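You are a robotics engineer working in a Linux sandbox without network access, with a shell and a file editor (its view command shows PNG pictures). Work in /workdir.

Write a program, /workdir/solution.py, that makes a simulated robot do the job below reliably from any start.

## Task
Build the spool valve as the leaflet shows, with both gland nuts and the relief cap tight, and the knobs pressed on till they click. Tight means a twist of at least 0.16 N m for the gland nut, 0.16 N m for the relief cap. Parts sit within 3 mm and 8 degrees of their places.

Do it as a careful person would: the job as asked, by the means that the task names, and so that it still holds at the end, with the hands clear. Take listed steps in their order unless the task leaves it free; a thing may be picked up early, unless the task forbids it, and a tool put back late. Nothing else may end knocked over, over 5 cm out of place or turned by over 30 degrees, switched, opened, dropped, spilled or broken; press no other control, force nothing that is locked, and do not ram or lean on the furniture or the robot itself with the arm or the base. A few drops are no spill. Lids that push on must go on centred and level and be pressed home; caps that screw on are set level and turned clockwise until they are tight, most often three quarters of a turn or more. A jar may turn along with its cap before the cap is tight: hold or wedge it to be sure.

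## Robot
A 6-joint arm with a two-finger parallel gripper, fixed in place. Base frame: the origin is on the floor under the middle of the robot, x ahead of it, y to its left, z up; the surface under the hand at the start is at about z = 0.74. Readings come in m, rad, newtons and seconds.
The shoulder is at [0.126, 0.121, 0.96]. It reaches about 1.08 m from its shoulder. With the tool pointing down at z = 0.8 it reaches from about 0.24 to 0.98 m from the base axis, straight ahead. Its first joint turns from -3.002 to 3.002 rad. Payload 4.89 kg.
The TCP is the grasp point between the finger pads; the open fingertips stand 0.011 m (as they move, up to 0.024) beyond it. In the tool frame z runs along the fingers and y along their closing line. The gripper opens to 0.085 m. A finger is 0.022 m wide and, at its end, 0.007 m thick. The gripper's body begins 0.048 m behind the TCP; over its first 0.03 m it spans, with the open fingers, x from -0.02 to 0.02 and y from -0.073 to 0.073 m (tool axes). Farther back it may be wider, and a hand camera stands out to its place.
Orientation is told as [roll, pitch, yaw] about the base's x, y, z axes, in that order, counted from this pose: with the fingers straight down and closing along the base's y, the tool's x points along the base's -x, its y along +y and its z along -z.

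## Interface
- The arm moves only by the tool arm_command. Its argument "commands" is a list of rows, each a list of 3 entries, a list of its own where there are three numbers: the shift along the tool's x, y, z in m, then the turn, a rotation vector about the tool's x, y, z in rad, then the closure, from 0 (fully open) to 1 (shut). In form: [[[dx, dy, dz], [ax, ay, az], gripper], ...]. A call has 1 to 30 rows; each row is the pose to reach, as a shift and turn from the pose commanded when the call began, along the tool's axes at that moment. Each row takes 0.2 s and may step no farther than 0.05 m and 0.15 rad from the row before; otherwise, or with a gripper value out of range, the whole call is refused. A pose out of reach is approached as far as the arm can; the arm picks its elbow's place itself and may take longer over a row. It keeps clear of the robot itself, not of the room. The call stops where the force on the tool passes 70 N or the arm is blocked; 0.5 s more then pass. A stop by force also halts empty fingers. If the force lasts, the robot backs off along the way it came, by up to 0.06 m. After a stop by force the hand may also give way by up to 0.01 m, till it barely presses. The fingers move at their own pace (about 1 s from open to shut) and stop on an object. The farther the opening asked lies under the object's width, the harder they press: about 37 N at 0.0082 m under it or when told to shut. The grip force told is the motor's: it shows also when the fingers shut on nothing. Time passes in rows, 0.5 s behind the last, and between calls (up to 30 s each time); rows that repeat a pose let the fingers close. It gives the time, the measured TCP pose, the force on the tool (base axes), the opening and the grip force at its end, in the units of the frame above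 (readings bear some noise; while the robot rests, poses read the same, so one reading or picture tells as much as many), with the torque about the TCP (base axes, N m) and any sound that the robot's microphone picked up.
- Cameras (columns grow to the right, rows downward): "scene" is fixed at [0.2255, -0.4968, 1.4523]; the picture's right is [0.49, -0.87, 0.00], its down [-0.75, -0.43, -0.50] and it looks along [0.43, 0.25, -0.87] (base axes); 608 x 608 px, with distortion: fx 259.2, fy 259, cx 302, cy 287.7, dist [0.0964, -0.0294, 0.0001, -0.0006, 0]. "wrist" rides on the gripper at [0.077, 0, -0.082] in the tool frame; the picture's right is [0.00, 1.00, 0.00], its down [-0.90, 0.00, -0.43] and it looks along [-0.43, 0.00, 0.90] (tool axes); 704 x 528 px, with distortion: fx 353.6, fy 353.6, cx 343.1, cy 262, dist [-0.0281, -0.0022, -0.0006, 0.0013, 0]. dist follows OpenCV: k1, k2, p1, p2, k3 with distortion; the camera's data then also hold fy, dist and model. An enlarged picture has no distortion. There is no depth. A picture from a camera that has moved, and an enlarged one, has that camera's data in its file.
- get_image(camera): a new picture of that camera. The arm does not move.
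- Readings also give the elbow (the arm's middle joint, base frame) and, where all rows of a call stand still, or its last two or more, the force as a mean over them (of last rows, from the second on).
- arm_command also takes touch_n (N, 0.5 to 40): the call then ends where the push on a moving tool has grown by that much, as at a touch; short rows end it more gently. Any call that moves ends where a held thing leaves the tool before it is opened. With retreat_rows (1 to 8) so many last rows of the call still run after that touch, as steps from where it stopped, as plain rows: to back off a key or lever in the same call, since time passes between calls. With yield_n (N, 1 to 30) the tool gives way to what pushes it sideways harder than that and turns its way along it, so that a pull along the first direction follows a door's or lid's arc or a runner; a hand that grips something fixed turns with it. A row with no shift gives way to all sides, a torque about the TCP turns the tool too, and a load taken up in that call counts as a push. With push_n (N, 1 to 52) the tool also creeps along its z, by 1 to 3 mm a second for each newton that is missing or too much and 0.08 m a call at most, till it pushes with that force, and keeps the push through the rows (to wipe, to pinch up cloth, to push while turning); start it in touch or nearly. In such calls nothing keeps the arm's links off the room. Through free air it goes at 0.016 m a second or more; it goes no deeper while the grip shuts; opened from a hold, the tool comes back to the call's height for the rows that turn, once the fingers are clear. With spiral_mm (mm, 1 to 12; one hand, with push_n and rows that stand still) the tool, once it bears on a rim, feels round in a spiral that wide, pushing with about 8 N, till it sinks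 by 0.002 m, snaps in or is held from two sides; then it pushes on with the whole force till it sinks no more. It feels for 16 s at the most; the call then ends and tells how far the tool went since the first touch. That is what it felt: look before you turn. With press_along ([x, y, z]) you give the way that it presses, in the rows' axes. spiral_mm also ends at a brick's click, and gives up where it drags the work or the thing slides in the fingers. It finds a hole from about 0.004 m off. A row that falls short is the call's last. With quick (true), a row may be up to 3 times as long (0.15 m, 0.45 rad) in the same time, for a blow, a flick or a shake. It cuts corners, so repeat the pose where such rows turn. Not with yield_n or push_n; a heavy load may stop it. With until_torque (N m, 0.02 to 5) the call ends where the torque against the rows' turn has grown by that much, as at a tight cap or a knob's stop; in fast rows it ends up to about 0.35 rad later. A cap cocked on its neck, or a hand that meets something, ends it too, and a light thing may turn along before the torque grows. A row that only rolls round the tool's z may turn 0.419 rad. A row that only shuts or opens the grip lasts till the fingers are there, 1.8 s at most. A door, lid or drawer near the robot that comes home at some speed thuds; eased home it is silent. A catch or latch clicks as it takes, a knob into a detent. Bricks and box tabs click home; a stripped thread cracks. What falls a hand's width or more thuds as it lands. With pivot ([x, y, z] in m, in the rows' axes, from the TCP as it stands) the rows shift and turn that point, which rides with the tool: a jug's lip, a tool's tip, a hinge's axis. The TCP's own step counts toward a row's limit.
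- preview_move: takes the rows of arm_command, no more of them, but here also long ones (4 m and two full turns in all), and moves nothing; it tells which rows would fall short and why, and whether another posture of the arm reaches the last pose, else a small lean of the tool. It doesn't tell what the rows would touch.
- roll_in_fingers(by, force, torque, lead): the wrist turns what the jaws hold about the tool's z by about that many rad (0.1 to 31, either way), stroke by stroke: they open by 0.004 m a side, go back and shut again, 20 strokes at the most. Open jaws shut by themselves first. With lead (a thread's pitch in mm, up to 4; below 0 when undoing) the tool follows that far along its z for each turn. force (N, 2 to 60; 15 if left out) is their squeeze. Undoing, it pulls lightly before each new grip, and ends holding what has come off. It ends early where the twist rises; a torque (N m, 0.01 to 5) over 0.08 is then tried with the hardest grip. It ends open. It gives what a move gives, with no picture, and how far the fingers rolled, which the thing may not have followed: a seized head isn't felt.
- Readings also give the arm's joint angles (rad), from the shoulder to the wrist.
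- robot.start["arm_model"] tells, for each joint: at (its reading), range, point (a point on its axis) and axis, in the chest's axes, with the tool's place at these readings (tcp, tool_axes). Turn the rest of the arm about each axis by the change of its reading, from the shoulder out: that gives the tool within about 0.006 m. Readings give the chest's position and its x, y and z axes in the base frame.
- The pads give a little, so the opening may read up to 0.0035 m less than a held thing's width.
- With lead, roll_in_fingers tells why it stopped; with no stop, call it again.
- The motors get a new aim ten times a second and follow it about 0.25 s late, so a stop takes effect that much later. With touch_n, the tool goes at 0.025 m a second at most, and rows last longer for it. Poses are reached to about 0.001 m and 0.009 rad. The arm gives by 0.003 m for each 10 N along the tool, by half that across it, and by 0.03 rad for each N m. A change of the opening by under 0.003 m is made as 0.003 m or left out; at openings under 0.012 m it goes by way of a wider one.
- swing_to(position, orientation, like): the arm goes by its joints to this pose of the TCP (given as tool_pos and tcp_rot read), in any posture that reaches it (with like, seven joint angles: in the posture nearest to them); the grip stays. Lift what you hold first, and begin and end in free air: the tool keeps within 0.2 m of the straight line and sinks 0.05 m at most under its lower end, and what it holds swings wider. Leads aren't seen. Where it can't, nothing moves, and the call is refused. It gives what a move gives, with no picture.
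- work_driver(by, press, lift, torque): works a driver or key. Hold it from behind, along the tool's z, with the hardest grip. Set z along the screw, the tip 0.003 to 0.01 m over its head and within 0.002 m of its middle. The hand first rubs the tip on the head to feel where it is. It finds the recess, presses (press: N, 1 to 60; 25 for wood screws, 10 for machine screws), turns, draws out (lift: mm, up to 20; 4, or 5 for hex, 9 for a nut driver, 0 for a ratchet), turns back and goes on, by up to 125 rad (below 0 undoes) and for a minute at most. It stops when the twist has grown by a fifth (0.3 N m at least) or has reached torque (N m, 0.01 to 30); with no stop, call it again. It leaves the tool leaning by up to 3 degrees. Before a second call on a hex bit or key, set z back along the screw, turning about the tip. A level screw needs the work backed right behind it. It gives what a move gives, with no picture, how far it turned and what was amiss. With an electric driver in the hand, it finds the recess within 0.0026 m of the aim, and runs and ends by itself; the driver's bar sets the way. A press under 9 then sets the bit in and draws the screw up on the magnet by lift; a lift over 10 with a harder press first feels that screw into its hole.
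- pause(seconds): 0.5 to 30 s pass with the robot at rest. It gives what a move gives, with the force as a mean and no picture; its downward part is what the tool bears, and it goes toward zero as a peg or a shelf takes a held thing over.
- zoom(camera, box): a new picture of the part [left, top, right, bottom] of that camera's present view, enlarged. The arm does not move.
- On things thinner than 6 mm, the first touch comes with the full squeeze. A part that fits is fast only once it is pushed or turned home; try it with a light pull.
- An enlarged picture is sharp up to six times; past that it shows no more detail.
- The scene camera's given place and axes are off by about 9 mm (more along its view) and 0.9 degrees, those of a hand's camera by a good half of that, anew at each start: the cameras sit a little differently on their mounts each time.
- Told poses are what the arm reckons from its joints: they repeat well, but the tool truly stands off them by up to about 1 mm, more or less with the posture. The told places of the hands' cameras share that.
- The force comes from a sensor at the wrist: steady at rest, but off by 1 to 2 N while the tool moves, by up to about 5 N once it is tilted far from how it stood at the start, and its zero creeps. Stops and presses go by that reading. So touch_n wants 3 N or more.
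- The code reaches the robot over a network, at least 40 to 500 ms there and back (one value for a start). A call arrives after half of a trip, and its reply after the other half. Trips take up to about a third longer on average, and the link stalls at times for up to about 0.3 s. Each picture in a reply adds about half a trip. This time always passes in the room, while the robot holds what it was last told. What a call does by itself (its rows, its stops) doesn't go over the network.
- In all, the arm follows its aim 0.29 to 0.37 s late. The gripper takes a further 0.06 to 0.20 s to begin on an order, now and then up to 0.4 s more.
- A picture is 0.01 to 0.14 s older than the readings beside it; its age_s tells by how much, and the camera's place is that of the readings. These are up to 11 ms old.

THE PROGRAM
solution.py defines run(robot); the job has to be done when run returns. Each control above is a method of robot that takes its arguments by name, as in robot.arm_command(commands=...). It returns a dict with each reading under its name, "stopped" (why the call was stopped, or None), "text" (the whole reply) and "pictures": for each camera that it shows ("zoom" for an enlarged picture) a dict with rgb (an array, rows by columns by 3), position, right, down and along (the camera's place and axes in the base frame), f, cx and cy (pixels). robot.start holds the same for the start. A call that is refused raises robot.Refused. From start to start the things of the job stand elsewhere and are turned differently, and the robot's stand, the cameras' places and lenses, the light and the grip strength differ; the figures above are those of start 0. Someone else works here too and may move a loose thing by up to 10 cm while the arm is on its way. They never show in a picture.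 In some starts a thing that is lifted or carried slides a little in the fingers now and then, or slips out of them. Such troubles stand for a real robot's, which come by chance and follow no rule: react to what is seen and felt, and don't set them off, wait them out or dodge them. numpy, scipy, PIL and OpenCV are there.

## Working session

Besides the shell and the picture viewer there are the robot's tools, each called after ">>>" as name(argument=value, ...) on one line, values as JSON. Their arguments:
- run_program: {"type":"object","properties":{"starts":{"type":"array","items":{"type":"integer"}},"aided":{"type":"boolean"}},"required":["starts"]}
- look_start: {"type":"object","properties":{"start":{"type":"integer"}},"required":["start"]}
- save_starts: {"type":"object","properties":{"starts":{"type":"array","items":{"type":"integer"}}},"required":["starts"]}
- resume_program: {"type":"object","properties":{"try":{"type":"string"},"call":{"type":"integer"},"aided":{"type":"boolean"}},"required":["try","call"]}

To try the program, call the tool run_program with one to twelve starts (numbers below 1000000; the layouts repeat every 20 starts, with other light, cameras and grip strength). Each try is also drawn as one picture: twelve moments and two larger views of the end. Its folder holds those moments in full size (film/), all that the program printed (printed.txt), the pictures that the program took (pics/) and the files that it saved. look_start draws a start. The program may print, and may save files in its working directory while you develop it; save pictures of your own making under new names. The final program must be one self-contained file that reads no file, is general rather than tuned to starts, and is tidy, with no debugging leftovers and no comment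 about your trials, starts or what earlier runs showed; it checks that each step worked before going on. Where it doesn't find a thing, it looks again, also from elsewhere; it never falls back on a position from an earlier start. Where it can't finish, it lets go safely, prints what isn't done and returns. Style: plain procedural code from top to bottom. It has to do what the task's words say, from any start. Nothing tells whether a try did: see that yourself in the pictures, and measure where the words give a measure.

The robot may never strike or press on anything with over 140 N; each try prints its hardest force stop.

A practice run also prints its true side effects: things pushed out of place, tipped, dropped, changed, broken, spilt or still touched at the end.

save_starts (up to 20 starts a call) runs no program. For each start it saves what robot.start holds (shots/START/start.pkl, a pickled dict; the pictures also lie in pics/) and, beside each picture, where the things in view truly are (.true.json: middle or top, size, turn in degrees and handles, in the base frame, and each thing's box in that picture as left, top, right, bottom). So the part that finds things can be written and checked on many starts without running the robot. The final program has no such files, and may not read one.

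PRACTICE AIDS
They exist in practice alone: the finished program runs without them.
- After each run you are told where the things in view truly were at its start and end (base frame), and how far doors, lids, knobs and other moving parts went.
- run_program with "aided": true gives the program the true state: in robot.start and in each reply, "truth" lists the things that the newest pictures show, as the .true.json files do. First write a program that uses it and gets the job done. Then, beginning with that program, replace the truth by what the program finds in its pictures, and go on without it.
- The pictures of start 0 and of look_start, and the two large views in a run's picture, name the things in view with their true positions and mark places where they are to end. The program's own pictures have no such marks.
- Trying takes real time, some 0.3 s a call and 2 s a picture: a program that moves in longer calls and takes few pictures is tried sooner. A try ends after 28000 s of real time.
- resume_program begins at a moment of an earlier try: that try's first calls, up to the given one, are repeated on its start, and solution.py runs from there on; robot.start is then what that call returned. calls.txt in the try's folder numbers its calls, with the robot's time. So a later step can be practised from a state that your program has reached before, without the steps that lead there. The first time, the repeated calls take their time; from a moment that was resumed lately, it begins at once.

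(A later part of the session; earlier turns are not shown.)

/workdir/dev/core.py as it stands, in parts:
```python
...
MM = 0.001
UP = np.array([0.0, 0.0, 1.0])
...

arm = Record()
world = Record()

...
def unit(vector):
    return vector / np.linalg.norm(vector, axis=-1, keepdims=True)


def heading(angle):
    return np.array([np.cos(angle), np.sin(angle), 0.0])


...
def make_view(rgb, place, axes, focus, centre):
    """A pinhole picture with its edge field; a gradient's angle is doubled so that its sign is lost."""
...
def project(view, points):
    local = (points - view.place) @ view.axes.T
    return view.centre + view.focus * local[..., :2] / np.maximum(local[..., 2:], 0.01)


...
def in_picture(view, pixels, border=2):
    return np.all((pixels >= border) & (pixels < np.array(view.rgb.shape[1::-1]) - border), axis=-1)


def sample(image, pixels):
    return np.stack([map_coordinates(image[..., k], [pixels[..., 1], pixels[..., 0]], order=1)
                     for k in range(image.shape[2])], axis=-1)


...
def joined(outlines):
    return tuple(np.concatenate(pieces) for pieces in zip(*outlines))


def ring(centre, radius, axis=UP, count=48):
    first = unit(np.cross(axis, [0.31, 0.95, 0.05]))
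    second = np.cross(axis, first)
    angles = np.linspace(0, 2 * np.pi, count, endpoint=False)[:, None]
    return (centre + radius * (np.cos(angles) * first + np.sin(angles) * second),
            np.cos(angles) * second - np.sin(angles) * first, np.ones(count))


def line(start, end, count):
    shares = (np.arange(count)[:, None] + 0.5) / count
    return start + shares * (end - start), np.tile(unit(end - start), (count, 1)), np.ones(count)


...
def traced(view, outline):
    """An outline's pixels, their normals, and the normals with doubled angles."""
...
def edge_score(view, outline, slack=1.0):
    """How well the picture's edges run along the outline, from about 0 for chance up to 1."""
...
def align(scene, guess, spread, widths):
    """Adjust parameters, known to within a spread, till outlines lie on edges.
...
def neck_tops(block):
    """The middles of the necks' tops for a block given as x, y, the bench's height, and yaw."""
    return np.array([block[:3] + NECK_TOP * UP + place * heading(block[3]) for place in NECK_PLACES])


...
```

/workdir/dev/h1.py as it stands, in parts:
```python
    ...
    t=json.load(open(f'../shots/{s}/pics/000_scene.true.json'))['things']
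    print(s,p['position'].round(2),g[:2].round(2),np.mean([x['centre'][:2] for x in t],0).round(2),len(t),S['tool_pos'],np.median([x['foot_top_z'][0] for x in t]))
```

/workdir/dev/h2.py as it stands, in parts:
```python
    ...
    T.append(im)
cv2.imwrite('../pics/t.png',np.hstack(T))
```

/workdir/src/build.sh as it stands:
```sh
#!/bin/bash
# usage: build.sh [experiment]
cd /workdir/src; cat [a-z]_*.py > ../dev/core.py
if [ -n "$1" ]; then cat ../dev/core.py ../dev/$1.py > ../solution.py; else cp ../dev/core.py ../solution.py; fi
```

>>> run_program(starts=[1,2,3,4,6,7,8,10,12,14], aided=true)

```text
start 1: the program ran to its end; ended at 128 s after 79 calls; force stops 0; side effects: none; picture: runs/017_start1/film.png
truly, at the start (base frame, m): valve sleeve middle [0.753, -0.472, 0.768], turned -104.0 degrees; spool spring middle [0.75, -0.362, 0.749], turned -135.0 degrees; stemmed spool middle [0.702, -0.228, 0.75], turned 131.0 degrees; valve sleeve middle [0.565, -0.324, 0.754], turned 45.0 degrees; spool spring middle [0.708, -0.401, 0.749], turned 43.0 degrees; stemmed spool middle [0.849, -0.398, 0.779], turned 106.0 degrees; steel ball middle [0.172, -0.607, 0.748], turned -97.0 degrees; bronze plunger middle [0.453, -0.34, 0.748], turned -68.0 degrees; gland nut middle [0.683, -0.519, 0.747], turned 13.0 degrees; spool knob middle [0.539, -0.57, 0.753], turned 120.0 degrees; gland nut middle [0.415, -0.432, 0.747], turned 34.0 degrees; spool knob middle [0.437, -0.672, 0.753], turned 16.0 degrees; relief cap middle [0.506, -0.83, 0.752], turned 2.0 degrees
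truly, at the end (base frame, m): valve sleeve middle [0.753, -0.472, 0.768], turned -104.0 degrees; spool spring middle [0.75, -0.362, 0.749], turned -135.0 degrees; spool spring middle [0.708, -0.401, 0.749], turned 43.0 degrees; stemmed spool middle [0.849, -0.398, 0.779], turned 106.0 degrees; relief spring middle [0.454, -0.748, 0.75], turned 2.0 degrees; gland nut middle [0.683, -0.519, 0.747], turned 13.0 degrees; spool knob middle [0.539, -0.57, 0.753], turned 120.0 degrees; spool knob middle [0.437, -0.672, 0.753], turned 16.0 degrees; relief cap middle [0.506, -0.83, 0.752], turned 2.0 degrees; leaflet middle [0.848, -0.588, 0.873], turned -136.0 degrees; relief board middle [0.441, -0.556, 0.746], turned -135.0 degrees
10 [ 0.6111 -0.3997  0.7406  0.7866] [-5.8  4.4 12.1  0.5  8.6  6.4] [ 0.6 -0.1  0.2]
14 19

start 2: the program ran to its end; ended at 102 s after 78 calls; force stops 0; side effects: none; picture: runs/017_start2/film.png
truly, at the start (base frame, m): valve sleeve middle [0.584, 0.076, 0.754], turned -90.0 degrees; spool spring middle [0.806, 0.185, 0.751], turned 105.0 degrees; stemmed spool middle [0.805, 0.142, 0.779], turned -148.0 degrees; valve sleeve middle [0.475, 0.217, 0.768], turned 143.0 degrees; spool spring middle [0.674, 0.171, 0.759], turned -159.0 degrees; stemmed spool middle [0.571, 0.111, 0.75], turned -90.0 degrees; steel ball middle [0.567, -0.013, 0.748], turned 115.0 degrees; relief spring middle [0.602, -0.257, 0.75], turned 78.0 degrees; bronze plunger middle [0.765, 0.071, 0.748], turned -25.0 degrees; gland nut middle [0.574, -0.329, 0.747], turned -43.0 degrees; spool knob middle [0.583, -0.153, 0.753], turned 119.0 degrees; gland nut middle [0.839, 0.004, 0.747], turned -72.0 degrees; spool knob middle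 [0.848, -0.267, 0.753], turned -1.0 degrees; relief cap middle [0.736, -0.142, 0.752], turned 12.0 degrees; relief board middle [0.655, -0.182, 0.746], turned -90.0 degrees
truly, at the end (base frame, m): valve sleeve middle [0.584, 0.076, 0.754], turned -90.0 degrees; spool spring middle [0.806, 0.185, 0.751], turned 105.0 degrees; stemmed spool middle [0.805, 0.142, 0.779], turned -148.0 degrees; valve sleeve middle [0.475, 0.217, 0.768], turned 143.0 degrees; spool spring middle [0.674, 0.171, 0.759], turned -159.0 degrees; stemmed spool middle [0.571, 0.111, 0.75], turned -90.0 degrees; bronze plunger middle [0.765, 0.071, 0.748], turned -25.0 degrees; gland nut middle [0.574, -0.329, 0.747], turned -43.0 degrees; spool knob middle [0.583, -0.153, 0.753], turned 119.0 degrees; gland nut middle [0.839, 0.004, 0.747], turned -72.0 degrees; spool knob middle [0.848, -0.267, 0.753], turned -1.0 degrees; relief cap middle [0.736, -0.142, 0.752], turned 12.0 degrees; leaflet middle [1.0, 0.097, 0.873], turned -91.0 degrees; relief board middle [0.655, -0.182, 0.746], turned -90.0 degrees
10 [0.6641 0.0506 0.741  1.5688] [-3.7 -3.2 -2.  10.7  6.5 -6.8] [-0.1 -0.8  0.3]
14 19

start 3: the program ran to its end; ended at 94 s after 76 calls; force stops 0; side effects: none; picture: runs/017_start3/film.png
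truly, at the start (base frame, m): valve sleeve middle [0.709, -0.246, 0.768], turned -104.0 degrees; spool spring middle [0.684, -0.19, 0.751], turned 171.0 degrees; stemmed spool middle [0.849, -0.095, 0.779], turned 124.0 degrees; valve sleeve middle [0.813, -0.432, 0.754], turned 64.0 degrees; spool spring middle [0.882, -0.45, 0.751], turned -61.0 degrees; stemmed spool middle [0.765, -0.461, 0.779], turned -165.0 degrees; steel ball middle [0.841, -0.515, 0.748], turned 92.0 degrees; bronze plunger middle [0.691, -0.538, 0.748], turned -48.0 degrees; gland nut middle [0.45, -0.298, 0.747], turned -169.0 degrees; spool knob middle [0.49, -0.395, 0.753], turned -135.0 degrees; gland nut middle [0.553, -0.646, 0.747], turned 107.0 degrees; spool knob middle [0.397, -0.712, 0.753], turned -91.0 degrees; relief cap middle [0.547, -0.34, 0.752], turned -116.0 degrees
truly, at the end (base frame, m): stemmed spool middle [0.849, -0.095, 0.779], turned 124.0 degrees; valve sleeve middle [0.813, -0.432, 0.754], turned 64.0 degrees; spool spring middle [0.882, -0.45, 0.751], turned -61.0 degrees; stemmed spool middle [0.765, -0.461, 0.779], turned -165.0 degrees; steel ball middle [0.841, -0.515, 0.748], turned 92.0 degrees; relief spring middle [0.686, -0.452, 0.758], turned -19.0 degrees; bronze plunger middle [0.691, -0.538, 0.748], turned -48.0 degrees; gland nut middle [0.45, -0.298, 0.747], turned -169.0 degrees; spool knob middle [0.49, -0.395, 0.753], turned -135.0 degrees; gland nut middle [0.553, -0.646, 0.747], turned 107.0 degrees; spool knob middle [0.397, -0.712, 0.753], turned -91.0 degrees; relief cap middle [0.547, -0.34, 0.752], turned -116.0 degrees; leaflet middle [0.946, -0.618, 0.873], turned -138.0 degrees; relief board middle [0.511, -0.556, 0.746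], turned -135.0 degrees
9 [ 0.6829 -0.4002  0.7404  0.7859] [ 0.6 -0.2  4.6 -0.2 -3.3 -0.7] [-0.3  0.5  0.4]
14 18

start 4: the program ran to its end; ended at 125 s after 79 calls; force stops 0; side effects: none; picture: runs/017_start4/film.png
truly, at the start (base frame, m): valve sleeve middle [0.959, -0.092, 0.768], turned 19.0 degrees; spool spring middle [0.88, -0.034, 0.751], turned 109.0 degrees; stemmed spool middle [0.71, -0.032, 0.779], turned 151.0 degrees; valve sleeve middle [0.786, -0.403, 0.768], turned 39.0 degrees; spool spring middle [0.666, -0.49, 0.751], turned -163.0 degrees; stemmed spool middle [0.914, -0.338, 0.779], turned 173.0 degrees; steel ball middle [0.605, -0.63, 0.748], turned 115.0 degrees; relief spring middle [0.31, -0.522, 0.75], turned 115.0 degrees; bronze plunger middle [0.61, -0.453, 0.756], turned 152.0 degrees; gland nut middle [0.534, -0.301, 0.747], turned 106.0 degrees; spool knob middle [0.403, -0.334, 0.753], turned 34.0 degrees; gland nut middle [0.402, -0.67, 0.747], turned 99.0 degrees; spool knob middle [0.479, -0.378, 0.753], turned -179.0 degrees; relief cap middle [0.541, -0.608, 0.752], turned -28.0 degrees; relief board middle [0.476, -0.521, 0.746], turned -135.0 degrees
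truly, at the end (base frame, m): valve sleeve middle [0.786, -0.403, 0.768], turned 39.0 degrees; spool spring middle [0.666, -0.49, 0.751], turned -163.0 degrees; stemmed spool middle [0.914, -0.338, 0.779], turned 173.0 degrees; steel ball middle [0.605, -0.63, 0.748], turned 115.0 degrees; relief spring middle [0.31, -0.522, 0.75], turned 115.0 degrees; bronze plunger middle [0.61, -0.453, 0.756], turned 152.0 degrees; spool knob middle [0.403, -0.334, 0.753], turned 34.0 degrees; gland nut middle [0.402, -0.67, 0.747], turned 99.0 degrees; relief cap middle [0.541, -0.608, 0.752], turned -28.0 degrees; leaflet middle [0.853, -0.614, 0.873], turned -140.0 degrees; relief board middle [0.476, -0.521, 0.746], turned -135.0 degrees
10 [ 0.6485 -0.3629  0.7407  0.7871] [ 2.7 -9.9  9.5  2.8 -3.7 -1.2] [-0.7  0.3  0.3]
SHORT [0.9161, -0.0813, 1.0946] [0.002, -0.107, -0.782] None ['row 1 (row 1: joint 3 at its end (1 is at the shoulder); short by 0.011 m and 0.0 rad)']
SHORT [0.9145, -0.0808, 1.0997] [0.002, -0.107, -0.782] None ['row 1 (row 1: joint 3 at its end (1 is at the shoulder); short by 0.006 m and 0.0 rad)']
SHORT [0.9123, -0.0808, 1.1079] [0.007, -0.114, -0.782] None ['row 1 (row 1: joint 3 at its end (1 is at the shoulder); short by 0.02 m and 0.0 rad)']
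SHORT [0.911, -0.0807, 1.1118] [0.009, -0.115, -0.782] None ['row 1 (row 1: joint 3 at its end (1 is at the shoulder); short by 0.015 m and 0.0 rad)']
no look -0.39 0.19
14 18

start 6: the program ran to its end; ended at 110 s after 78 calls; force stops 0; side effects: none; picture: runs/017_start6/film.png
truly, at the start (base frame, m): valve sleeve middle [0.858, -0.365, 0.768], turned 51.0 degrees; spool spring middle [0.738, -0.414, 0.751], turned 47.0 degrees; stemmed spool middle [0.453, -0.367, 0.779], turned -151.0 degrees; valve sleeve middle [0.9, -0.226, 0.768], turned 147.0 degrees; spool spring middle [0.659, -0.376, 0.749], turned -137.0 degrees; stemmed spool middle [0.798, -0.33, 0.779], turned 48.0 degrees; steel ball middle [0.424, -0.306, 0.748], turned -127.0 degrees; relief spring middle [0.402, -0.659, 0.75], turned -53.0 degrees; bronze plunger middle [0.227, -0.333, 0.748], turned 93.0 degrees; gland nut middle [0.37, -0.782, 0.747], turned 45.0 degrees; spool knob middle [0.228, -0.607, 0.753], turned 67.0 degrees; gland nut middle [0.662, -0.516, 0.747], turned 66.0 degrees; spool knob middle [0.41, -0.607, 0.753], turned 104.0 degrees; relief cap middle [0.491, -0.659, 0.752], turned 178.0 degrees; spool board middle [0.746, -0.244, 0.746], turned -135.0 degrees
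truly, at the end (base frame, m): valve sleeve middle [0.858, -0.365, 0.768], turned 51.0 degrees; spool spring middle [0.738, -0.414, 0.751], turned 47.0 degrees; stemmed spool middle [0.453, -0.367, 0.779], turned -151.0 degrees; valve sleeve middle [0.9, -0.226, 0.768], turned 147.0 degrees; spool spring middle [0.659, -0.376, 0.749], turned -137.0 degrees; stemmed spool middle [0.798, -0.33, 0.779], turned 48.0 degrees; steel ball middle [0.424, -0.306, 0.748], turned -127.0 degrees; relief spring middle [0.402, -0.659, 0.75], turned -53.0 degrees; bronze plunger middle [0.227, -0.333, 0.748], turned 93.0 degrees; gland nut middle [0.37, -0.782, 0.747], turned 45.0 degrees; spool knob middle [0.228, -0.607, 0.753], turned 67.0 degrees; gland nut middle [0.662, -0.516, 0.747], turned 66.0 degrees; spool knob middle [0.41, -0.607, 0.753], turned 104.0 degrees; relief cap middle [0.491, -0.659, 0.752], turned 178.0 degrees; relief board middle [0.37, -0.556, 0.746], turned -135.0 degrees; leaflet middle [0.86, -0.573, 0.873], turned -135.0 degrees
10 [ 0.5404 -0.3975  0.7404  0.7845] [  2.6  -0.6  -2.5   0.3 -11.1   7. ] [ 0.2 -0.9  0.2]
14 19

start 7: the program ran to its end; ended at 108 s after 78 calls; force stops 0; side effects: none; picture: runs/017_start7/film.png
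truly, at the start (base frame, m): valve sleeve middle [0.573, -0.23, 0.768], turned -98.0 degrees; spool spring middle [0.605, -0.541, 0.751], turned -58.0 degrees; stemmed spool middle [0.607, -0.309, 0.779], turned -18.0 degrees; valve sleeve middle [0.866, -0.276, 0.768], turned 162.0 degrees; spool spring middle [0.663, -0.561, 0.751], turned 37.0 degrees; stemmed spool middle [0.598, -0.468, 0.787], turned 84.0 degrees; steel ball middle [0.523, -0.666, 0.748], turned -148.0 degrees; relief spring middle [0.194, -0.565, 0.75], turned -180.0 degrees; bronze plunger middle [0.471, -0.38, 0.748], turned 61.0 degrees; gland nut middle [0.221, -0.756, 0.747], turned 115.0 degrees; spool knob middle [0.274, -0.539, 0.753], turned -28.0 degrees; gland nut middle [0.392, -0.748, 0.747], turned 55.0 degrees; spool knob middle [0.473, -0.724, 0.753], turned -53.0 degrees; relief cap middle [0.501, -0.872, 0.752], turned 130.0 degrees; relief board middle [0.335, -0.662, 0.746], turned -135.0 degrees; spool board middle [0.711, -0.35, 0.746], turned -135.0 degrees
truly, at the end (base frame, m): valve sleeve middle [0.573, -0.23, 0.768], turned -98.0 degrees; spool spring middle [0.605, -0.541, 0.751], turned -58.0 degrees; stemmed spool middle [0.607, -0.309, 0.779], turned -18.0 degrees; valve sleeve middle [0.866, -0.276, 0.768], turned 162.0 degrees; spool spring middle [0.663, -0.561, 0.751], turned 37.0 degrees; stemmed spool middle [0.598, -0.468, 0.787], turned 84.0 degrees; steel ball middle [0.523, -0.666, 0.748], turned -148.0 degrees; relief spring middle [0.194, -0.565, 0.75], turned -180.0 degrees; bronze plunger middle [0.471, -0.38, 0.748], turned 61.0 degrees; gland nut middle [0.221, -0.756, 0.747], turned 115.0 degrees; spool knob middle [0.274, -0.539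, 0.753], turned -28.0 degrees; gland nut middle [0.392, -0.748, 0.747], turned 55.0 degrees; spool knob middle [0.473, -0.724, 0.753], turned -53.0 degrees; relief cap middle [0.501, -0.872, 0.752], turned 130.0 degrees; leaflet middle [0.734, -0.712, 0.873], turned -136.0 degrees; relief board middle [0.335, -0.662, 0.746], turned -135.0 degrees
10 [ 0.5048 -0.5058  0.7399  0.7859] [-2.8 -3.7  1.7 -8.4  0.5  5.2] [-0.4  0.7  0.2]
14 19

start 8: the program ran to its end; ended at 119 s after 77 calls; force stops 0; side effects: none; picture: runs/017_start8/film.png
truly, at the start (base frame, m): valve sleeve middle [0.584, 0.079, 0.754], turned -90.0 degrees; spool spring middle [0.534, 0.379, 0.751], turned 87.0 degrees; stemmed spool middle [0.484, 0.09, 0.779], turned 114.0 degrees; valve sleeve middle [0.822, 0.207, 0.768], turned 171.0 degrees; spool spring middle [0.59, 0.255, 0.751], turned 46.0 degrees; stemmed spool middle [0.584, 0.145, 0.779], turned -6.0 degrees; steel ball middle [0.717, -0.4, 0.748], turned 144.0 degrees; relief spring middle [0.696, -0.195, 0.748], turned 99.0 degrees; bronze plunger middle [0.499, -0.087, 0.748], turned 58.0 degrees; gland nut middle [0.66, -0.426, 0.747], turned -71.0 degrees; spool knob middle [0.456, 0.013, 0.753], turned -146.0 degrees; gland nut middle [0.765, -0.123, 0.747], turned -86.0 degrees; spool knob middle [0.761, -0.02, 0.753], turned -22.0 degrees; relief cap middle [0.849, -0.25, 0.752], turned 111.0 degrees; spool board middle [0.7, 0.305, 0.746], turned -90.0 degrees
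truly, at the end (base frame, m): valve sleeve middle [0.584, 0.079, 0.754], turned -90.0 degrees; spool spring middle [0.534, 0.379, 0.751], turned 87.0 degrees; stemmed spool middle [0.484, 0.09, 0.779], turned 114.0 degrees; valve sleeve middle [0.822, 0.207, 0.768], turned 171.0 degrees; spool spring middle [0.59, 0.255, 0.751], turned 46.0 degrees; stemmed spool middle [0.584, 0.145, 0.779], turned -6.0 degrees; steel ball middle [0.717, -0.4, 0.748], turned 144.0 degrees; relief spring middle [0.696, -0.195, 0.748], turned 99.0 degrees; bronze plunger middle [0.499, -0.087, 0.748], turned 58.0 degrees; gland nut middle [0.66, -0.426, 0.747], turned -71.0 degrees; spool knob middle [0.456, 0.013, 0.753], turned -146.0 degrees; gland nut middle [0.765, -0.123, 0.747], turned -86.0 degrees; spool knob middle [0.761, -0.02, 0.753], turned -22.0 degrees; relief cap middle [0.849, -0.25, 0.752], turned 111.0 degrees; leaflet middle [0.969, 0.126, 0.873], turned -85.0 degrees; relief board middle [0.651, -0.233, 0.746], turned -79.0 degrees
10 [0.6642 0.0491 0.7411 1.5702] [ 0.7 -1.   2.8  2.1 -0.7 -0.6] [0.8 0.6 0.3]
14 19

start 10: the program ran to its end; ended at 105 s after 76 calls; force stops 0; side effects: none; picture: runs/017_start10/film.png
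truly, at the start (base frame, m): valve sleeve middle [0.658, -0.227, 0.768], turned -107.0 degrees; spool spring middle [0.911, -0.425, 0.751], turned -118.0 degrees; stemmed spool middle [0.851, -0.368, 0.779], turned 150.0 degrees; valve sleeve middle [1.001, -0.344, 0.768], turned -176.0 degrees; spool spring middle [0.747, -0.202, 0.751], turned -162.0 degrees; stemmed spool middle [1.083, -0.189, 0.779], turned -56.0 degrees; steel ball middle [0.67, -0.308, 0.748], turned 128.0 degrees; relief spring middle [0.71, -0.282, 0.748], turned 46.0 degrees; bronze plunger middle [0.728, -0.569, 0.748], turned -38.0 degrees; gland nut middle [0.455, -0.661, 0.747], turned -55.0 degrees; spool knob middle [0.665, -0.544, 0.753], turned 81.0 degrees; gland nut middle [0.623, -0.6, 0.747], turned -59.0 degrees; spool knob middle [0.85, -0.459, 0.753], turned -113.0 degrees; relief cap middle [0.653, -0.671, 0.752], turned -58.0 degrees
truly, at the end (base frame, m): valve sleeve middle [0.658, -0.227, 0.768], turned -107.0 degrees; spool spring middle [0.911, -0.425, 0.751], turned -118.0 degrees; stemmed spool middle [0.851, -0.368, 0.779], turned 150.0 degrees; valve sleeve middle [1.001, -0.344, 0.768], turned -176.0 degrees; spool spring middle [0.747, -0.202, 0.751], turned -162.0 degrees; relief spring middle [0.71, -0.282, 0.748], turned 46.0 degrees; bronze plunger middle [0.728, -0.569, 0.748], turned -38.0 degrees; gland nut middle [0.455, -0.661, 0.747], turned -55.0 degrees; spool knob middle [0.665, -0.544, 0.753], turned 81.0 degrees; gland nut middle [0.623, -0.6, 0.747], turned -59.0 degrees; spool knob middle [0.85, -0.459, 0.753], turned -113.0 degrees; relief cap middle [0.653, -0.671, 0.752], turned -58.0 degrees; leaflet middle [0.973, -0.588, 0.873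], turned -132.0 degrees; relief board middle [0.547, -0.521, 0.746], turned -135.0 degrees
9 [ 0.7167 -0.363   0.7408  0.7847] [ 1.2  7.2  1.7 -5.4  4.   5.5] [ 0.8 -0.6  0.9]
14 18

start 12: the program ran to its end; ended at 102 s after 78 calls; force stops 0; side effects: none; picture: runs/017_start12/film.png
truly, at the start (base frame, m): valve sleeve middle [0.642, -0.198, 0.768], turned 52.0 degrees; spool spring middle [0.689, -0.266, 0.749], turned -42.0 degrees; stemmed spool middle [1.001, -0.223, 0.779], turned 33.0 degrees; valve sleeve middle [0.724, -0.445, 0.768], turned -24.0 degrees; spool spring middle [1.014, -0.363, 0.751], turned -82.0 degrees; stemmed spool middle [0.903, -0.294, 0.779], turned -59.0 degrees; steel ball middle [0.366, -0.433, 0.748], turned -18.0 degrees; relief spring middle [0.545, -0.373, 0.75], turned -88.0 degrees; bronze plunger middle [0.578, -0.849, 0.748], turned -89.0 degrees; gland nut middle [0.534, -0.717, 0.747], turned -58.0 degrees; spool knob middle [0.639, -0.561, 0.753], turned 102.0 degrees; gland nut middle [0.688, -0.503, 0.747], turned -20.0 degrees; spool knob middle [0.421, -0.378, 0.753], turned 28.0 degrees; relief cap middle [0.49, -0.428, 0.752], turned 163.0 degrees
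truly, at the end (base frame, m): valve sleeve middle [0.724, -0.445, 0.768], turned -24.0 degrees; spool spring middle [1.014, -0.363, 0.751], turned -82.0 degrees; stemmed spool middle [0.903, -0.294, 0.779], turned -59.0 degrees; bronze plunger middle [0.578, -0.849, 0.748], turned -89.0 degrees; gland nut middle [0.534, -0.717, 0.747], turned -58.0 degrees; spool knob middle [0.639, -0.561, 0.753], turned 102.0 degrees; gland nut middle [0.688, -0.503, 0.747], turned -20.0 degrees; leaflet middle [0.856, -0.576, 0.873], turned -138.0 degrees; relief board middle [0.441, -0.556, 0.746], turned -135.0 degrees
10 [ 0.6115 -0.3989  0.7404  0.7844] [ 2.   2.8 -4.3  2.3  1.4  0.8] [-0.2 -0.5  0.4]
14 19

start 14: the program ran to its end; ended at 104 s after 81 calls; force stops 0; side effects: none; picture: runs/017_start14/film.png
truly, at the start (base frame, m): valve sleeve middle [0.785, 0.056, 0.776], turned 157.0 degrees; spool spring middle [0.584, 0.466, 0.751], turned 89.0 degrees; stemmed spool middle [0.741, 0.378, 0.779], turned -61.0 degrees; valve sleeve middle [0.527, 0.505, 0.768], turned 89.0 degrees; spool spring middle [0.692, 0.41, 0.751], turned 32.0 degrees; stemmed spool middle [0.692, 0.47, 0.779], turned 61.0 degrees; steel ball middle [0.53, 0.263, 0.748], turned -41.0 degrees; relief spring middle [0.713, 0.258, 0.75], turned 80.0 degrees; bronze plunger middle [0.773, 0.181, 0.748], turned -18.0 degrees; gland nut middle [0.862, -0.11, 0.747], turned -118.0 degrees; spool knob middle [0.935, 0.137, 0.753], turned 129.0 degrees; gland nut middle [0.838, 0.266, 0.747], turned -70.0 degrees; spool knob middle [0.817, -0.202, 0.753], turned -1.0 degrees; relief cap middle [0.864, 0.12, 0.752], turned -26.0 degrees; spool board middle [0.562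, 0.357, 0.746], turned -45.0 degrees; relief board middle [0.875, -0.019, 0.746], turned -45.0 degrees
truly, at the end (base frame, m): valve sleeve middle [0.785, 0.056, 0.776], turned 157.0 degrees; spool spring middle [0.584, 0.466, 0.751], turned 89.0 degrees; stemmed spool middle [0.741, 0.378, 0.779], turned -61.0 degrees; valve sleeve middle [0.527, 0.505, 0.768], turned 89.0 degrees; spool spring middle [0.692, 0.41, 0.751], turned 32.0 degrees; stemmed spool middle [0.692, 0.47, 0.779], turned 61.0 degrees; steel ball middle [0.53, 0.263, 0.748], turned -41.0 degrees; relief spring middle [0.713, 0.258, 0.75], turned 80.0 degrees; bronze plunger middle [0.773, 0.181, 0.748], turned -18.0 degrees; gland nut middle [0.862, -0.11, 0.747], turned -118.0 degrees; spool knob middle [0.935, 0.137, 0.753], turned 129.0 degrees; gland nut middle [0.838, 0.266, 0.747], turned -70.0 degrees; spool knob middle [0.817, -0.202, 0.753], turned -1.0 degrees; relief cap middle [0.864, 0.12, 0.752], turned -26.0 degrees; relief board middle [0.875, -0.019, 0.746], turned -45.0 degrees; leaflet middle [0.979, 0.367, 0.873], turned -47.0 degrees
10 [0.7174 0.1506 0.7401 2.3579] [-1.  -3.7  0.2 -9.3 -5.5 -5.6] [0.2 0.6 0.3]
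SHORT [0.7642, 0.3957, 1.1028] [-0.009, 0.08, 0.77] None ['row 13 (row 13: joint 3 at its end (1 is at the shoulder); short by 0.01 m and 0.017 rad)']
14 18
```

```bash
cd /workdir/src; cat > e_parts.py <<'E'
# ---------------------------------------------------------------- the parts' shapes

def part_outline(kind, centre, axis, eye):
    """The rims and flanks of a part as seen from a point."""
    shape = KINDS[kind]
    if kind == "ball":
        return ring(centre, shape.radius, unit(eye - centre))
    foot = centre - axis * shape.length / 2
    side = unit(np.cross(axis, eye - centre))
    pieces = [ring(foot + axis * z * MM, r * MM, axis, int(4 * r) + 12) for r, z in shape.rims]
    for r, z0, z1 in shape.steps:
        pieces += [line(foot + offset + axis * z0 * MM, foot + offset + axis * z1 * MM, int((z1 - z0) / 1.2) + 1)
                   for offset in (side * r * MM, -side * r * MM)]
    points, tangents, weights = joined(pieces)
    heights, rises = (points - foot) @ axis, (eye - points) @ axis
    radial, outward = points - foot - np.outer(heights, axis), eye - points - np.outer(rises, axis)
    nearest = -(radial * outward).sum(1) / ((outward ** 2).sum(1) + 1e-12)
    for r, z0, z1 in np.array(shape.steps) * MM:
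        enter, leave = np.sort([(z - heights) / (rises + 1e-12) for z in (z0 + 1.1 * MM, z1 - 1.1 * MM)], axis=0)
        share = np.clip(nearest, np.maximum(enter, 0), leave)[:, None]
        weights[(leave > 0) & (np.linalg.norm(radial + share * outward, axis=1) < r - 0.15 * MM)] = 0
    return points, tangents, weights


E
python3 - <<'E'
s=open('a_head.py').read()
s=s.replace('''arm = Record()
''','''
def shape(name, colour, steps, rims):
    """A turned part from its cylinders (radius, from, to) and its rims (radius, height), in mm."""
    return Record(name=name, colour=colour, steps=steps, rims=rims, radius=max(s[0] for s in steps) * MM,
                  length=steps[-1][2] * MM)


KINDS = {
    "sleeve": shape("valve sleeve", "steel", [(14, 0, 55.5)],
                    [(14, z) for z in (1, 10.2, 12.8, 26.5, 29, 42.7, 45.3, 54.5)]
                    + [(r, z) for z in (0, 55.5) for r in (11.2, 13)] + [(10.2, 1), (10.2, 54.5)]),
    "spring": shape("spool spring", "blue", [(9, 0, 22)], [(9, 0), (9, 22), (6.2, 0), (6.2, 22)]),
    "spool": shape("stemmed spool", "steel",
                   [(10, 0, 7.5), (7, 7.5, 13.3), (10, 13.3, 20), (7, 20, 26), (10, 26, 33), (6, 33, 79)],
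                   [(10, z) for z in (0.5, 7, 13.8, 19.5, 26.5, 32.5)] + [(6, 78), (5, 79)]),
    "nut": shape("gland nut", "brass", [(21, 0, 15)], [(21, 0), (21, 15), (6.5, 14.3)]),
    "knob": shape("spool knob", "black", [(12, 0, 12), (13, 12, 26)], [(12, 0), (13, 14), (13, 23), (11.3, 25.5)]),
    "ball": shape("steel ball", "steel", [(8, 0, 16)], []),
    "relief spring": shape("relief spring", "yellow", [(8, 0, 20)], [(8, 0), (8, 20), (5.2, 0), (5.2, 20)]),
    "plunger": shape("bronze plunger", "bronze", [(8, 0, 16)], [(8, 0.8), (8, 15.2), (7.2, 16)]),
    "cap": shape("relief cap", "red", [(16, 0, 24)], [(16, 0), (16, 22.5), (14.5, 24)]),
}

arm = Record()
''')
open('a_head.py','w').write(s)
E
./build.sh; cd ../dev; cat > dat.py <<'E'
from core import *
import pickle,glob
def MV(d):
    v=make_view(d['rgb'],d['place'],d['axes'],d['focus'],d['centre']); v.tool=d['tool']; return v
def load(s,run='0*'):
    D=pickle.load(open(sorted(glob.glob(f'/workdir/runs/{run}_start{s}/data.pkl'))[-1],'rb'))
    world.block=D['block'];world.bench=D['block'][2];world.mount=D['mount'];world.facing=D['facing'];world.necks=neck_tops(world.block)
    return D
STARTS=[1,2,3,4,6,7,8,10,12,14]
KN={k.name:n for n,k in KINDS.items()}
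def draw(im,view,o,col=(0,255,255),s=1):
    for u,w in zip(project(view,o[0]),o[2]):
        if w>0: cv2.circle(im,(int(round((u[0]+.5)*s-.5)),int(round((u[1]+.5)*s-.5))),0,col,-1)
def part_fit(kind,c,a,views,lying,free_z=1e-5,w0=1.5):
    def sc(x):
        ax=heading(x[3]) if lying else UP
        return [(v,part_outline(kind,x[:3],ax,v.place)) for v in views]
    x=align(sc,np.r_[c,a],(.01,.01,free_z,.2),np.geomspace(w0*MM,.3*MM,10))
    return x,[edge_score(v,o) for v,o in sc(x)]
E
cat > h4.py <<'E'
from dat import *
acc={};pos=[];R=np.arange(0,24,.1);res={}
for s in STARTS:
    D=load(s); B=world.block
    for t in D['truth']:
        d=np.array(t['centre'])-B[:3]; uw=(d@heading(B[3]),d@heading(world.facing))
        if t['name'] not in KN: res.setdefault(t['name'],[]).append((round(uw[0],3),round(uw[1],3),round(t['yaw']-np.degrees(B[3]))%180))
        else: pos.append(uw)
    for d,t in D['close']:
        k=KN[t['name']];v=MV(d);c=np.array(t['centre']);lying=t['tilt']>45
        c[2]=world.bench+(0.008 if t['foot_top_z'][0]>.745 else 0)+(KINDS[k].radius if lying else KINDS[k].length/2)
        if lying:
            best=max(((edge_score(v,part_outline(k,c,heading(a),v.place),4),a) for a in np.arange(0,6.28,.04))); a=best[1]
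        else: a=0
        x,sc=part_fit(k,c,a,[v],lying)
        acc.setdefault((k,lying),[]).append((sc[0],(x[:2]-c[:2])*1000,v,x))
for n,r in res.items(): print(n,r)
pos=np.array(pos);print(pos.min(0),pos.max(0))
for k,r in acc.items(): print(k,len(r),np.percentile([a[0] for a in r],(0,10,50,100)).round(2),np.std([a[1] for a in r],0).round(2))
pickle.dump(acc,open('/tmp/acc.pkl','wb'))
E
python3 h4.py
```

```text
relief board [(np.float64(-0.231), np.float64(-0.011), 0), (np.float64(-0.233), np.float64(-0.007), 0), (np.float64(-0.232), np.float64(-0.011), 0), (np.float64(-0.234), np.float64(-0.01), 0), (np.float64(-0.233), np.float64(-0.011), 0), (np.float64(-0.231), np.float64(-0.011), 0), (np.float64(-0.282), np.float64(-0.013), 11), (np.float64(-0.232), np.float64(-0.009), 0), (np.float64(-0.232), np.float64(-0.01), 0), (np.float64(-0.231), np.float64(-0.008), 0)]
leaflet [(np.float64(0.034), np.float64(0.301), 179), (np.float64(0.047), np.float64(0.335), 179), (np.float64(0.032), np.float64(0.34), 177), (np.float64(-0.033), np.float64(0.322), 175), (np.float64(0.102), np.float64(0.351), 0), (np.float64(0.016), np.float64(0.308), 179), (np.float64(0.077), np.float64(0.305), 5), (np.float64(0.022), np.float64(0.34), 3), (np.float64(0.048), np.float64(0.298), 177), (np.float64(-0.033), np.float64(0.338), 178)]
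spool board [(np.float64(0.256), np.float64(0.037), 0), (np.float64(0.254), np.float64(0.033), 0), (np.float64(0.256), np.float64(0.035), 0), (np.float64(0.253), np.float64(0.035), 0), (np.float64(0.254), np.float64(0.039), 0), (np.float64(0.256), np.float64(0.037), 0), (np.float64(0.256), np.float64(0.036), 0), (np.float64(0.255), np.float64(0.038), 0), (np.float64(0.255), np.float64(0.036), 0), (np.float64(0.256), np.float64(0.036), 0)]
masking tape [(np.float64(-0.5), np.float64(0.362), 0), (np.float64(-0.5), np.float64(0.371), 0), (np.float64(-0.5), np.float64(0.364), 0), (np.float64(-0.502), np.float64(0.365), 0), (np.float64(-0.5), np.float64(0.362), 0), (np.float64(-0.499), np.float64(0.362), 0), (np.float64(-0.499), np.float64(0.366), 0), (np.float64(-0.5), np.float64(0.365), 0), (np.float64(-0.499), np.float64(0.366), 0)]
torch [(np.float64(0.47), np.float64(0.368), 12), (np.float64(0.47), np.float64(0.361), 12), (np.float64(0.47), np.float64(0.372), 12), (np.float64(0.471), np.float64(0.369), 12), (np.float64(0.471), np.float64(0.365), 12), (np.float64(0.47), np.float64(0.366), 12), (np.float64(0.469), np.float64(0.366), 12)]
[-0.47507694 -0.26893261] [0.41784928 0.29440119]
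('spool', True) 4 [0.45 0.46 0.48 0.5 ] [0.42 0.25]
('sleeve', True) 8 [0.48 0.48 0.52 0.56] [0.44 0.88]
('plunger', False) 19 [0.33 0.58 0.69 0.76] [0.96 1.04]
('nut', False) 40 [0.47 0.63 0.65 0.69] [1.05 1.28]
('ball', False) 19 [0.28 0.33 0.44 0.59] [1.11 1.14]
('relief spring', False) 16 [0.58 0.7  0.8  0.82] [1.13 1.15]
('knob', False) 40 [0.21 0.6  0.63 0.75] [1.01 1.18]
('sleeve', False) 31 [0.5  0.57 0.65 0.69] [0.84 1.22]
('spring', True) 8 [0.45 0.52 0.58 0.71] [0.4  0.72]
('spool', False) 36 [0.41 0.55 0.62 0.68] [0.63 1.07]
('cap', False) 20 [0.59 0.6  0.65 0.7 ] [1.07 1.13]
('spring', False) 32 [0.3  0.73 0.74 0.79] [0.94 1.11]
('relief spring', True) 4 [0.61 0.61 0.62 0.63] [0.16 0.95]
```

```bash
cd /workdir/dev; cat > h5.py <<'E'
from dat import *
acc=pickle.load(open('/tmp/acc.pkl','rb'))
T=[]
for (k,lying),r in sorted(acc.items()):
    if k=='ball' or (lying and k=='relief spring'): continue
    K=KINDS[k];rs=np.arange(3,K.radius/MM+2,.125);zs=np.arange(-2,K.length/MM+2,.125)
    M=np.zeros((len(zs),len(rs)));n=0
    for sc,e,v,x in r:
        if sc<0.45: continue
        ax=heading(x[3]) if lying else UP; foot=x[:3]-ax*K.length/2
        side=unit(np.cross(ax,v.place-x[:3]));front=np.cross(side,ax)
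        for a in np.linspace(-1.35,1.35,15):
            rad=front*np.cos(a)+side*np.sin(a);tan=np.cross(ax,rad)
            P=(foot+zs[:,None,None]*MM*ax+rs[None,:,None]*MM*rad).reshape(-1,3)
            px,_,db=traced(v,(P,np.tile(tan,(len(P),1)),None))
            M+=(sample(v.edges,px)*db).sum(-1).reshape(M.shape);n+=1
    im=cv2.applyColorMap(np.clip(M/n*290,0,255).astype(np.uint8)[::-1],cv2.COLORMAP_INFERNO)
    im=cv2.resize(im,None,fx=1.25,fy=1.25);H=im.shape[0]
    f=lambda r,z:(int((r-3)*10),int(H-(z+2)*10))
    for r_,z in K.rims: cv2.circle(im,f(r_,z),3,(0,255,0),1)
    for z in range(0,80,5): cv2.putText(im,str(z),(0,f(3,z)[1]+3),0,.3,(255,255,255)); cv2.line(im,f(4.2,z),f(4.6,z),(255,255,255))
    for r_ in range(4,24,2): cv2.putText(im,str(r_),(f(r_,0)[0]-3,H-2),0,.3,(255,255,255)); cv2.line(im,f(r_,-1),f(r_,-.6),(255,255,255))
    im=cv2.copyMakeBorder(im,850-H,0,0,6,cv2.BORDER_CONSTANT); cv2.putText(im,k[:9]+('L' if lying else ''),(0,12),0,.4,(0,255,255)); T.append(im)
cv2.imwrite('../pics/t.png',np.hstack(T))
E
python3 h5.py
```

```text
(no output)
```

View /workdir/pics/t.png

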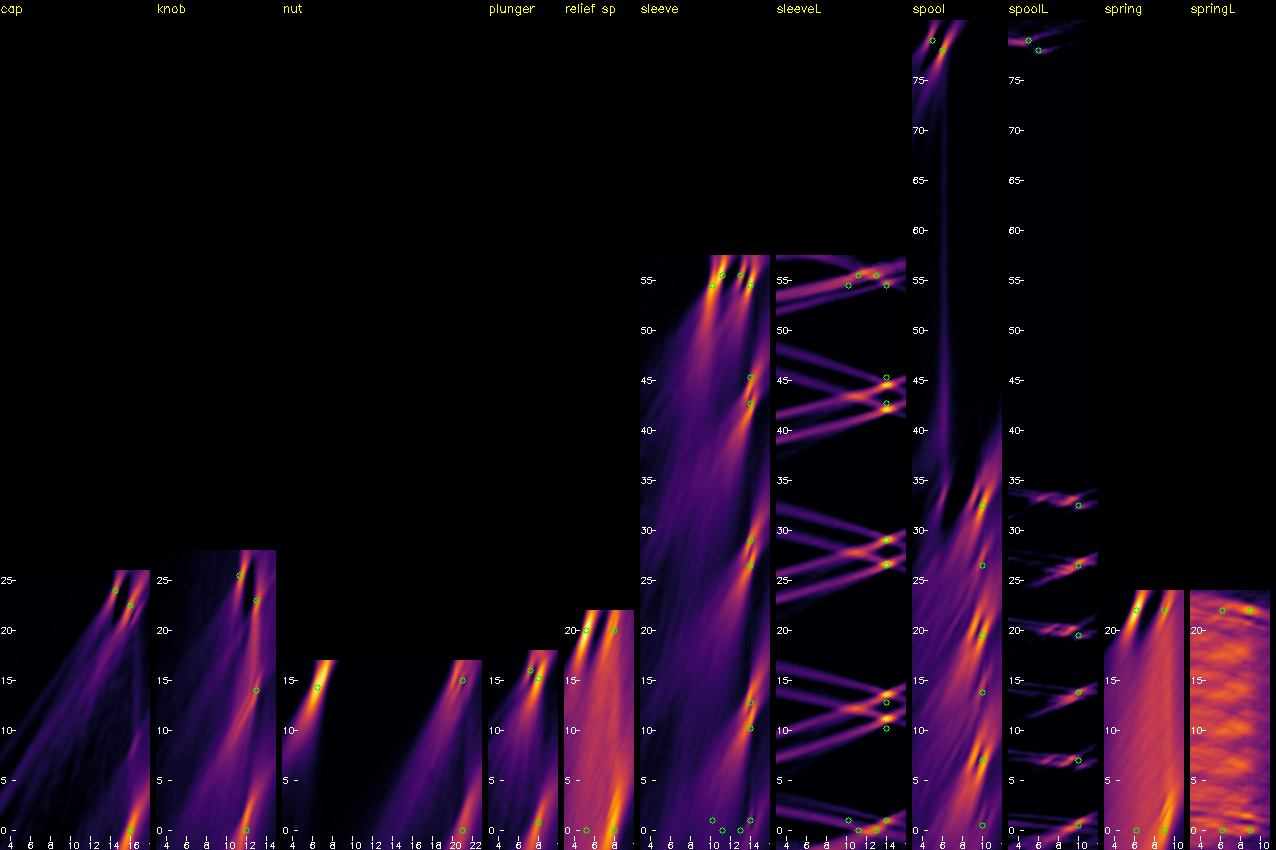

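```bash
cd /workdir/src; sed -i 's/(1, 10.2, 12.8, 26.5, 29, 42.7, 45.3, 54.5)/(1, 11.1, 13.5, 26.5, 29, 42, 44.4, 54.5)/; s/(6.5, 14.3)/(6.7, 14.7)/; s/(11.3, 25.5)/(11.5, 25.7)/' a_head.py; ./build.sh; cd ../dev; cat > h6.py <<'E'
from dat import *
acc=pickle.load(open('/tmp/acc.pkl','rb'))
W=900;im=np.zeros((W,W,3),np.uint8); st={}
for s in STARTS:
    D=load(s)
    L=lambda rgb:np.log(rgb.astype(np.float32)+8)
    b=np.median(np.concatenate([L(v['rgb'][::8,::8]).reshape(-1,3) for v in D['survey']]),0)
    print(s,np.exp(b).round()-8,[int(np.median(v['rgb'][...,1])) for v in D['survey']])
    def feat(rgb):
        l=L(rgb)-b; return np.stack([l[...,0]-l[...,1],l[...,2]-l[...,1],l.mean(-1)],-1)
    for d,t in D['close']:
        k=KN[t['name']];v=MV(d);c=np.array(t['centre'])
        if t['tilt']>45: continue
        x,sc=part_fit(k,c,0,[v],0)
        if sc[0]<.4: continue
        o=part_outline(k,x[:3],UP,v.place);m=np.zeros(v.rgb.shape[:2],np.uint8);cv2.fillConvexPoly(m,cv2.convexHull(project(v,o[0]).astype(np.int32)),1);m=cv2.erode(m,np.ones((7,7)))
        p=cv2.GaussianBlur(v.rgb,(0,0),1.5)[m>0];p=p[np.random.randint(len(p),size=150)];f=feat(p);st.setdefault(k,[]).append(f)
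        for q,c in zip(f,p): cv2.circle(im,(int(W/2+q[0]*250),int(W/2-q[1]*250-100)),1,[int(min(255,i*1.6)) for i in c[::-1]],-1)
    for t in D['truth']:
        if t['name'] in KN: continue
        for d in D['survey']:
            u=project(MV(d),np.array(t['centre'])+[0,0,.006]+np.random.randn(30,3)*[.012,.012,0])
            u=u[in_picture(MV(d),u)].astype(int); st.setdefault(t['name'],[]).append(feat(cv2.GaussianBlur(d['rgb'],(0,0),1.5)[u[:,1],u[:,0]]))
    for d in D['survey'][1:3]+D['survey'][4:5]: st.setdefault('bench',[]).append(feat(cv2.GaussianBlur(d['rgb'],(0,0),1.5)[100:400:9,::9]).reshape(-1,3))
for i in np.arange(-1.5,1.6,.5): cv2.line(im,(int(W/2+i*250),0),(int(W/2+i*250),W),(60,60,60));cv2.line(im,(0,int(W/2-i*250-100)),(W,int(W/2-i*250-100)),(60,60,60)); cv2.putText(im,str(i),(int(W/2+i*250),12),0,.4,(255,255,255));cv2.putText(im,str(i),(0,int(W/2-i*250-100)),0,.4,(255,255,255))
cv2.imwrite('../pics/t.png',im)
for k,f in st.items():
    f=np.concatenate(f); print(k.ljust(14),*[np.percentile(f[:,i],(3,20,50,80,97)).round(2) for i in range(3)])
E
python3 h6.py
```

```text
1 [85. 90. 80.] [99, 91, 81, 88, 86, 88, 82, 97, 86, 91, 97, 91]
2 [84. 87. 75.] [86, 83, 82, 87, 98, 92, 75, 85, 92, 86, 87, 93]
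3 [92. 94. 82.] [100, 92, 92, 95, 98, 89, 88, 97, 93, 89, 89, 98]
4 [84. 89. 79.] [101, 84, 93, 91, 87, 87, 86, 89, 86, 93, 84]
6 [77. 87. 78.] [88, 92, 80, 88, 88, 76, 88, 89, 88, 79, 86, 89]
7 [85. 90. 79.] [104, 89, 86, 95, 94, 88, 85, 84, 83, 88, 89, 90]
8 [ 99. 103.  92.] [108, 101, 96, 109, 100, 101, 98, 112, 111, 98, 96, 107]
10 [85. 89. 80.] [104, 85, 84, 87, 92, 79, 87, 93, 87, 79, 88, 92]
12 [84. 91. 84.] [94, 95, 91, 90, 92, 89, 87, 93, 86, 89, 93, 92]
14 [92. 91. 74.] [99, 94, 92, 92, 83, 88, 96, 101, 82, 90, 89, 88]
plunger        [0.22 0.37 0.49 0.51 0.53] [-0.75 -0.71 -0.68 -0.54 -0.22] [-1.16 -0.73 -0.53 -0.35  0.01]
nut            [0.13 0.24 0.29 0.3  0.31] [-0.77 -0.74 -0.72 -0.65 -0.12] [-1.94 -0.54 -0.25 -0.1   0.05]
ball           [-0.03 -0.    0.05  0.07  0.08] [-0.01  0.02  0.05  0.08  0.11] [-0.41 -0.24  0.11  0.41  0.97]
relief spring  [0.2  0.27 0.29 0.32 0.4 ] [-1.57 -1.39 -1.14 -0.86 -0.38] [-1.54 -0.9  -0.16  0.12  0.26]
knob           [-0.01  0.03  0.06  0.07  0.09] [-0.01  0.03  0.06  0.08  0.09] [-1.21 -0.86 -0.71 -0.62 -0.33]
sleeve         [-0.07 -0.03 -0.01  0.06  0.1 ] [-0.06 -0.01  0.01  0.06  0.1 ] [-1.84 -1.2  -0.41 -0.01  0.62]
spool          [-0.04 -0.01  0.04  0.06  0.1 ] [-0.02 -0.    0.03  0.07  0.1 ] [-0.62 -0.38 -0.18  0.25  0.77]
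cap            [0.73 0.96 1.06 1.09 1.11] [-0.11 -0.08 -0.06 -0.04 -0.01] [-0.93 -0.57 -0.42 -0.32 -0.11]
relief board   [0.03 0.08 0.09 0.09 0.1 ] [-0.03 -0.    0.    0.01  0.02] [-0.3   0.51  0.68  0.73  0.82]
leaflet        [0.05 0.08 0.08 0.09 0.1 ] [0.02 0.03 0.04 0.04 0.07] [0.13 0.65 0.77 0.85 0.86]
spool board    [0.08 0.08 0.09 0.1  0.1 ] [-0.04 -0.01 -0.    0.01  0.02] [0.43 0.54 0.62 0.68 0.75]
masking tape   [-0.    0.    0.01  0.03  0.19] [-0.13 -0.03 -0.02 -0.01 -0.  ] [-0.46 -0.33 -0.27 -0.2   0.01]
torch          [0.   0.04 0.07 0.09 0.1 ] [-0.03  0.02  0.04  0.08  0.11] [-0.51 -0.17  0.31  0.78  1.01]
bench          [-0.02 -0.01  0.    0.02  0.08] [-0.03 -0.01 -0.    0.01  0.02] [-0.31 -0.11 -0.01  0.07  0.24]
spring         [-0.45 -0.41 -0.35 -0.25 -0.09] [0.35 0.55 0.61 0.63 0.68] [-1.69 -0.73 -0.21 -0.01  0.1 ]
```

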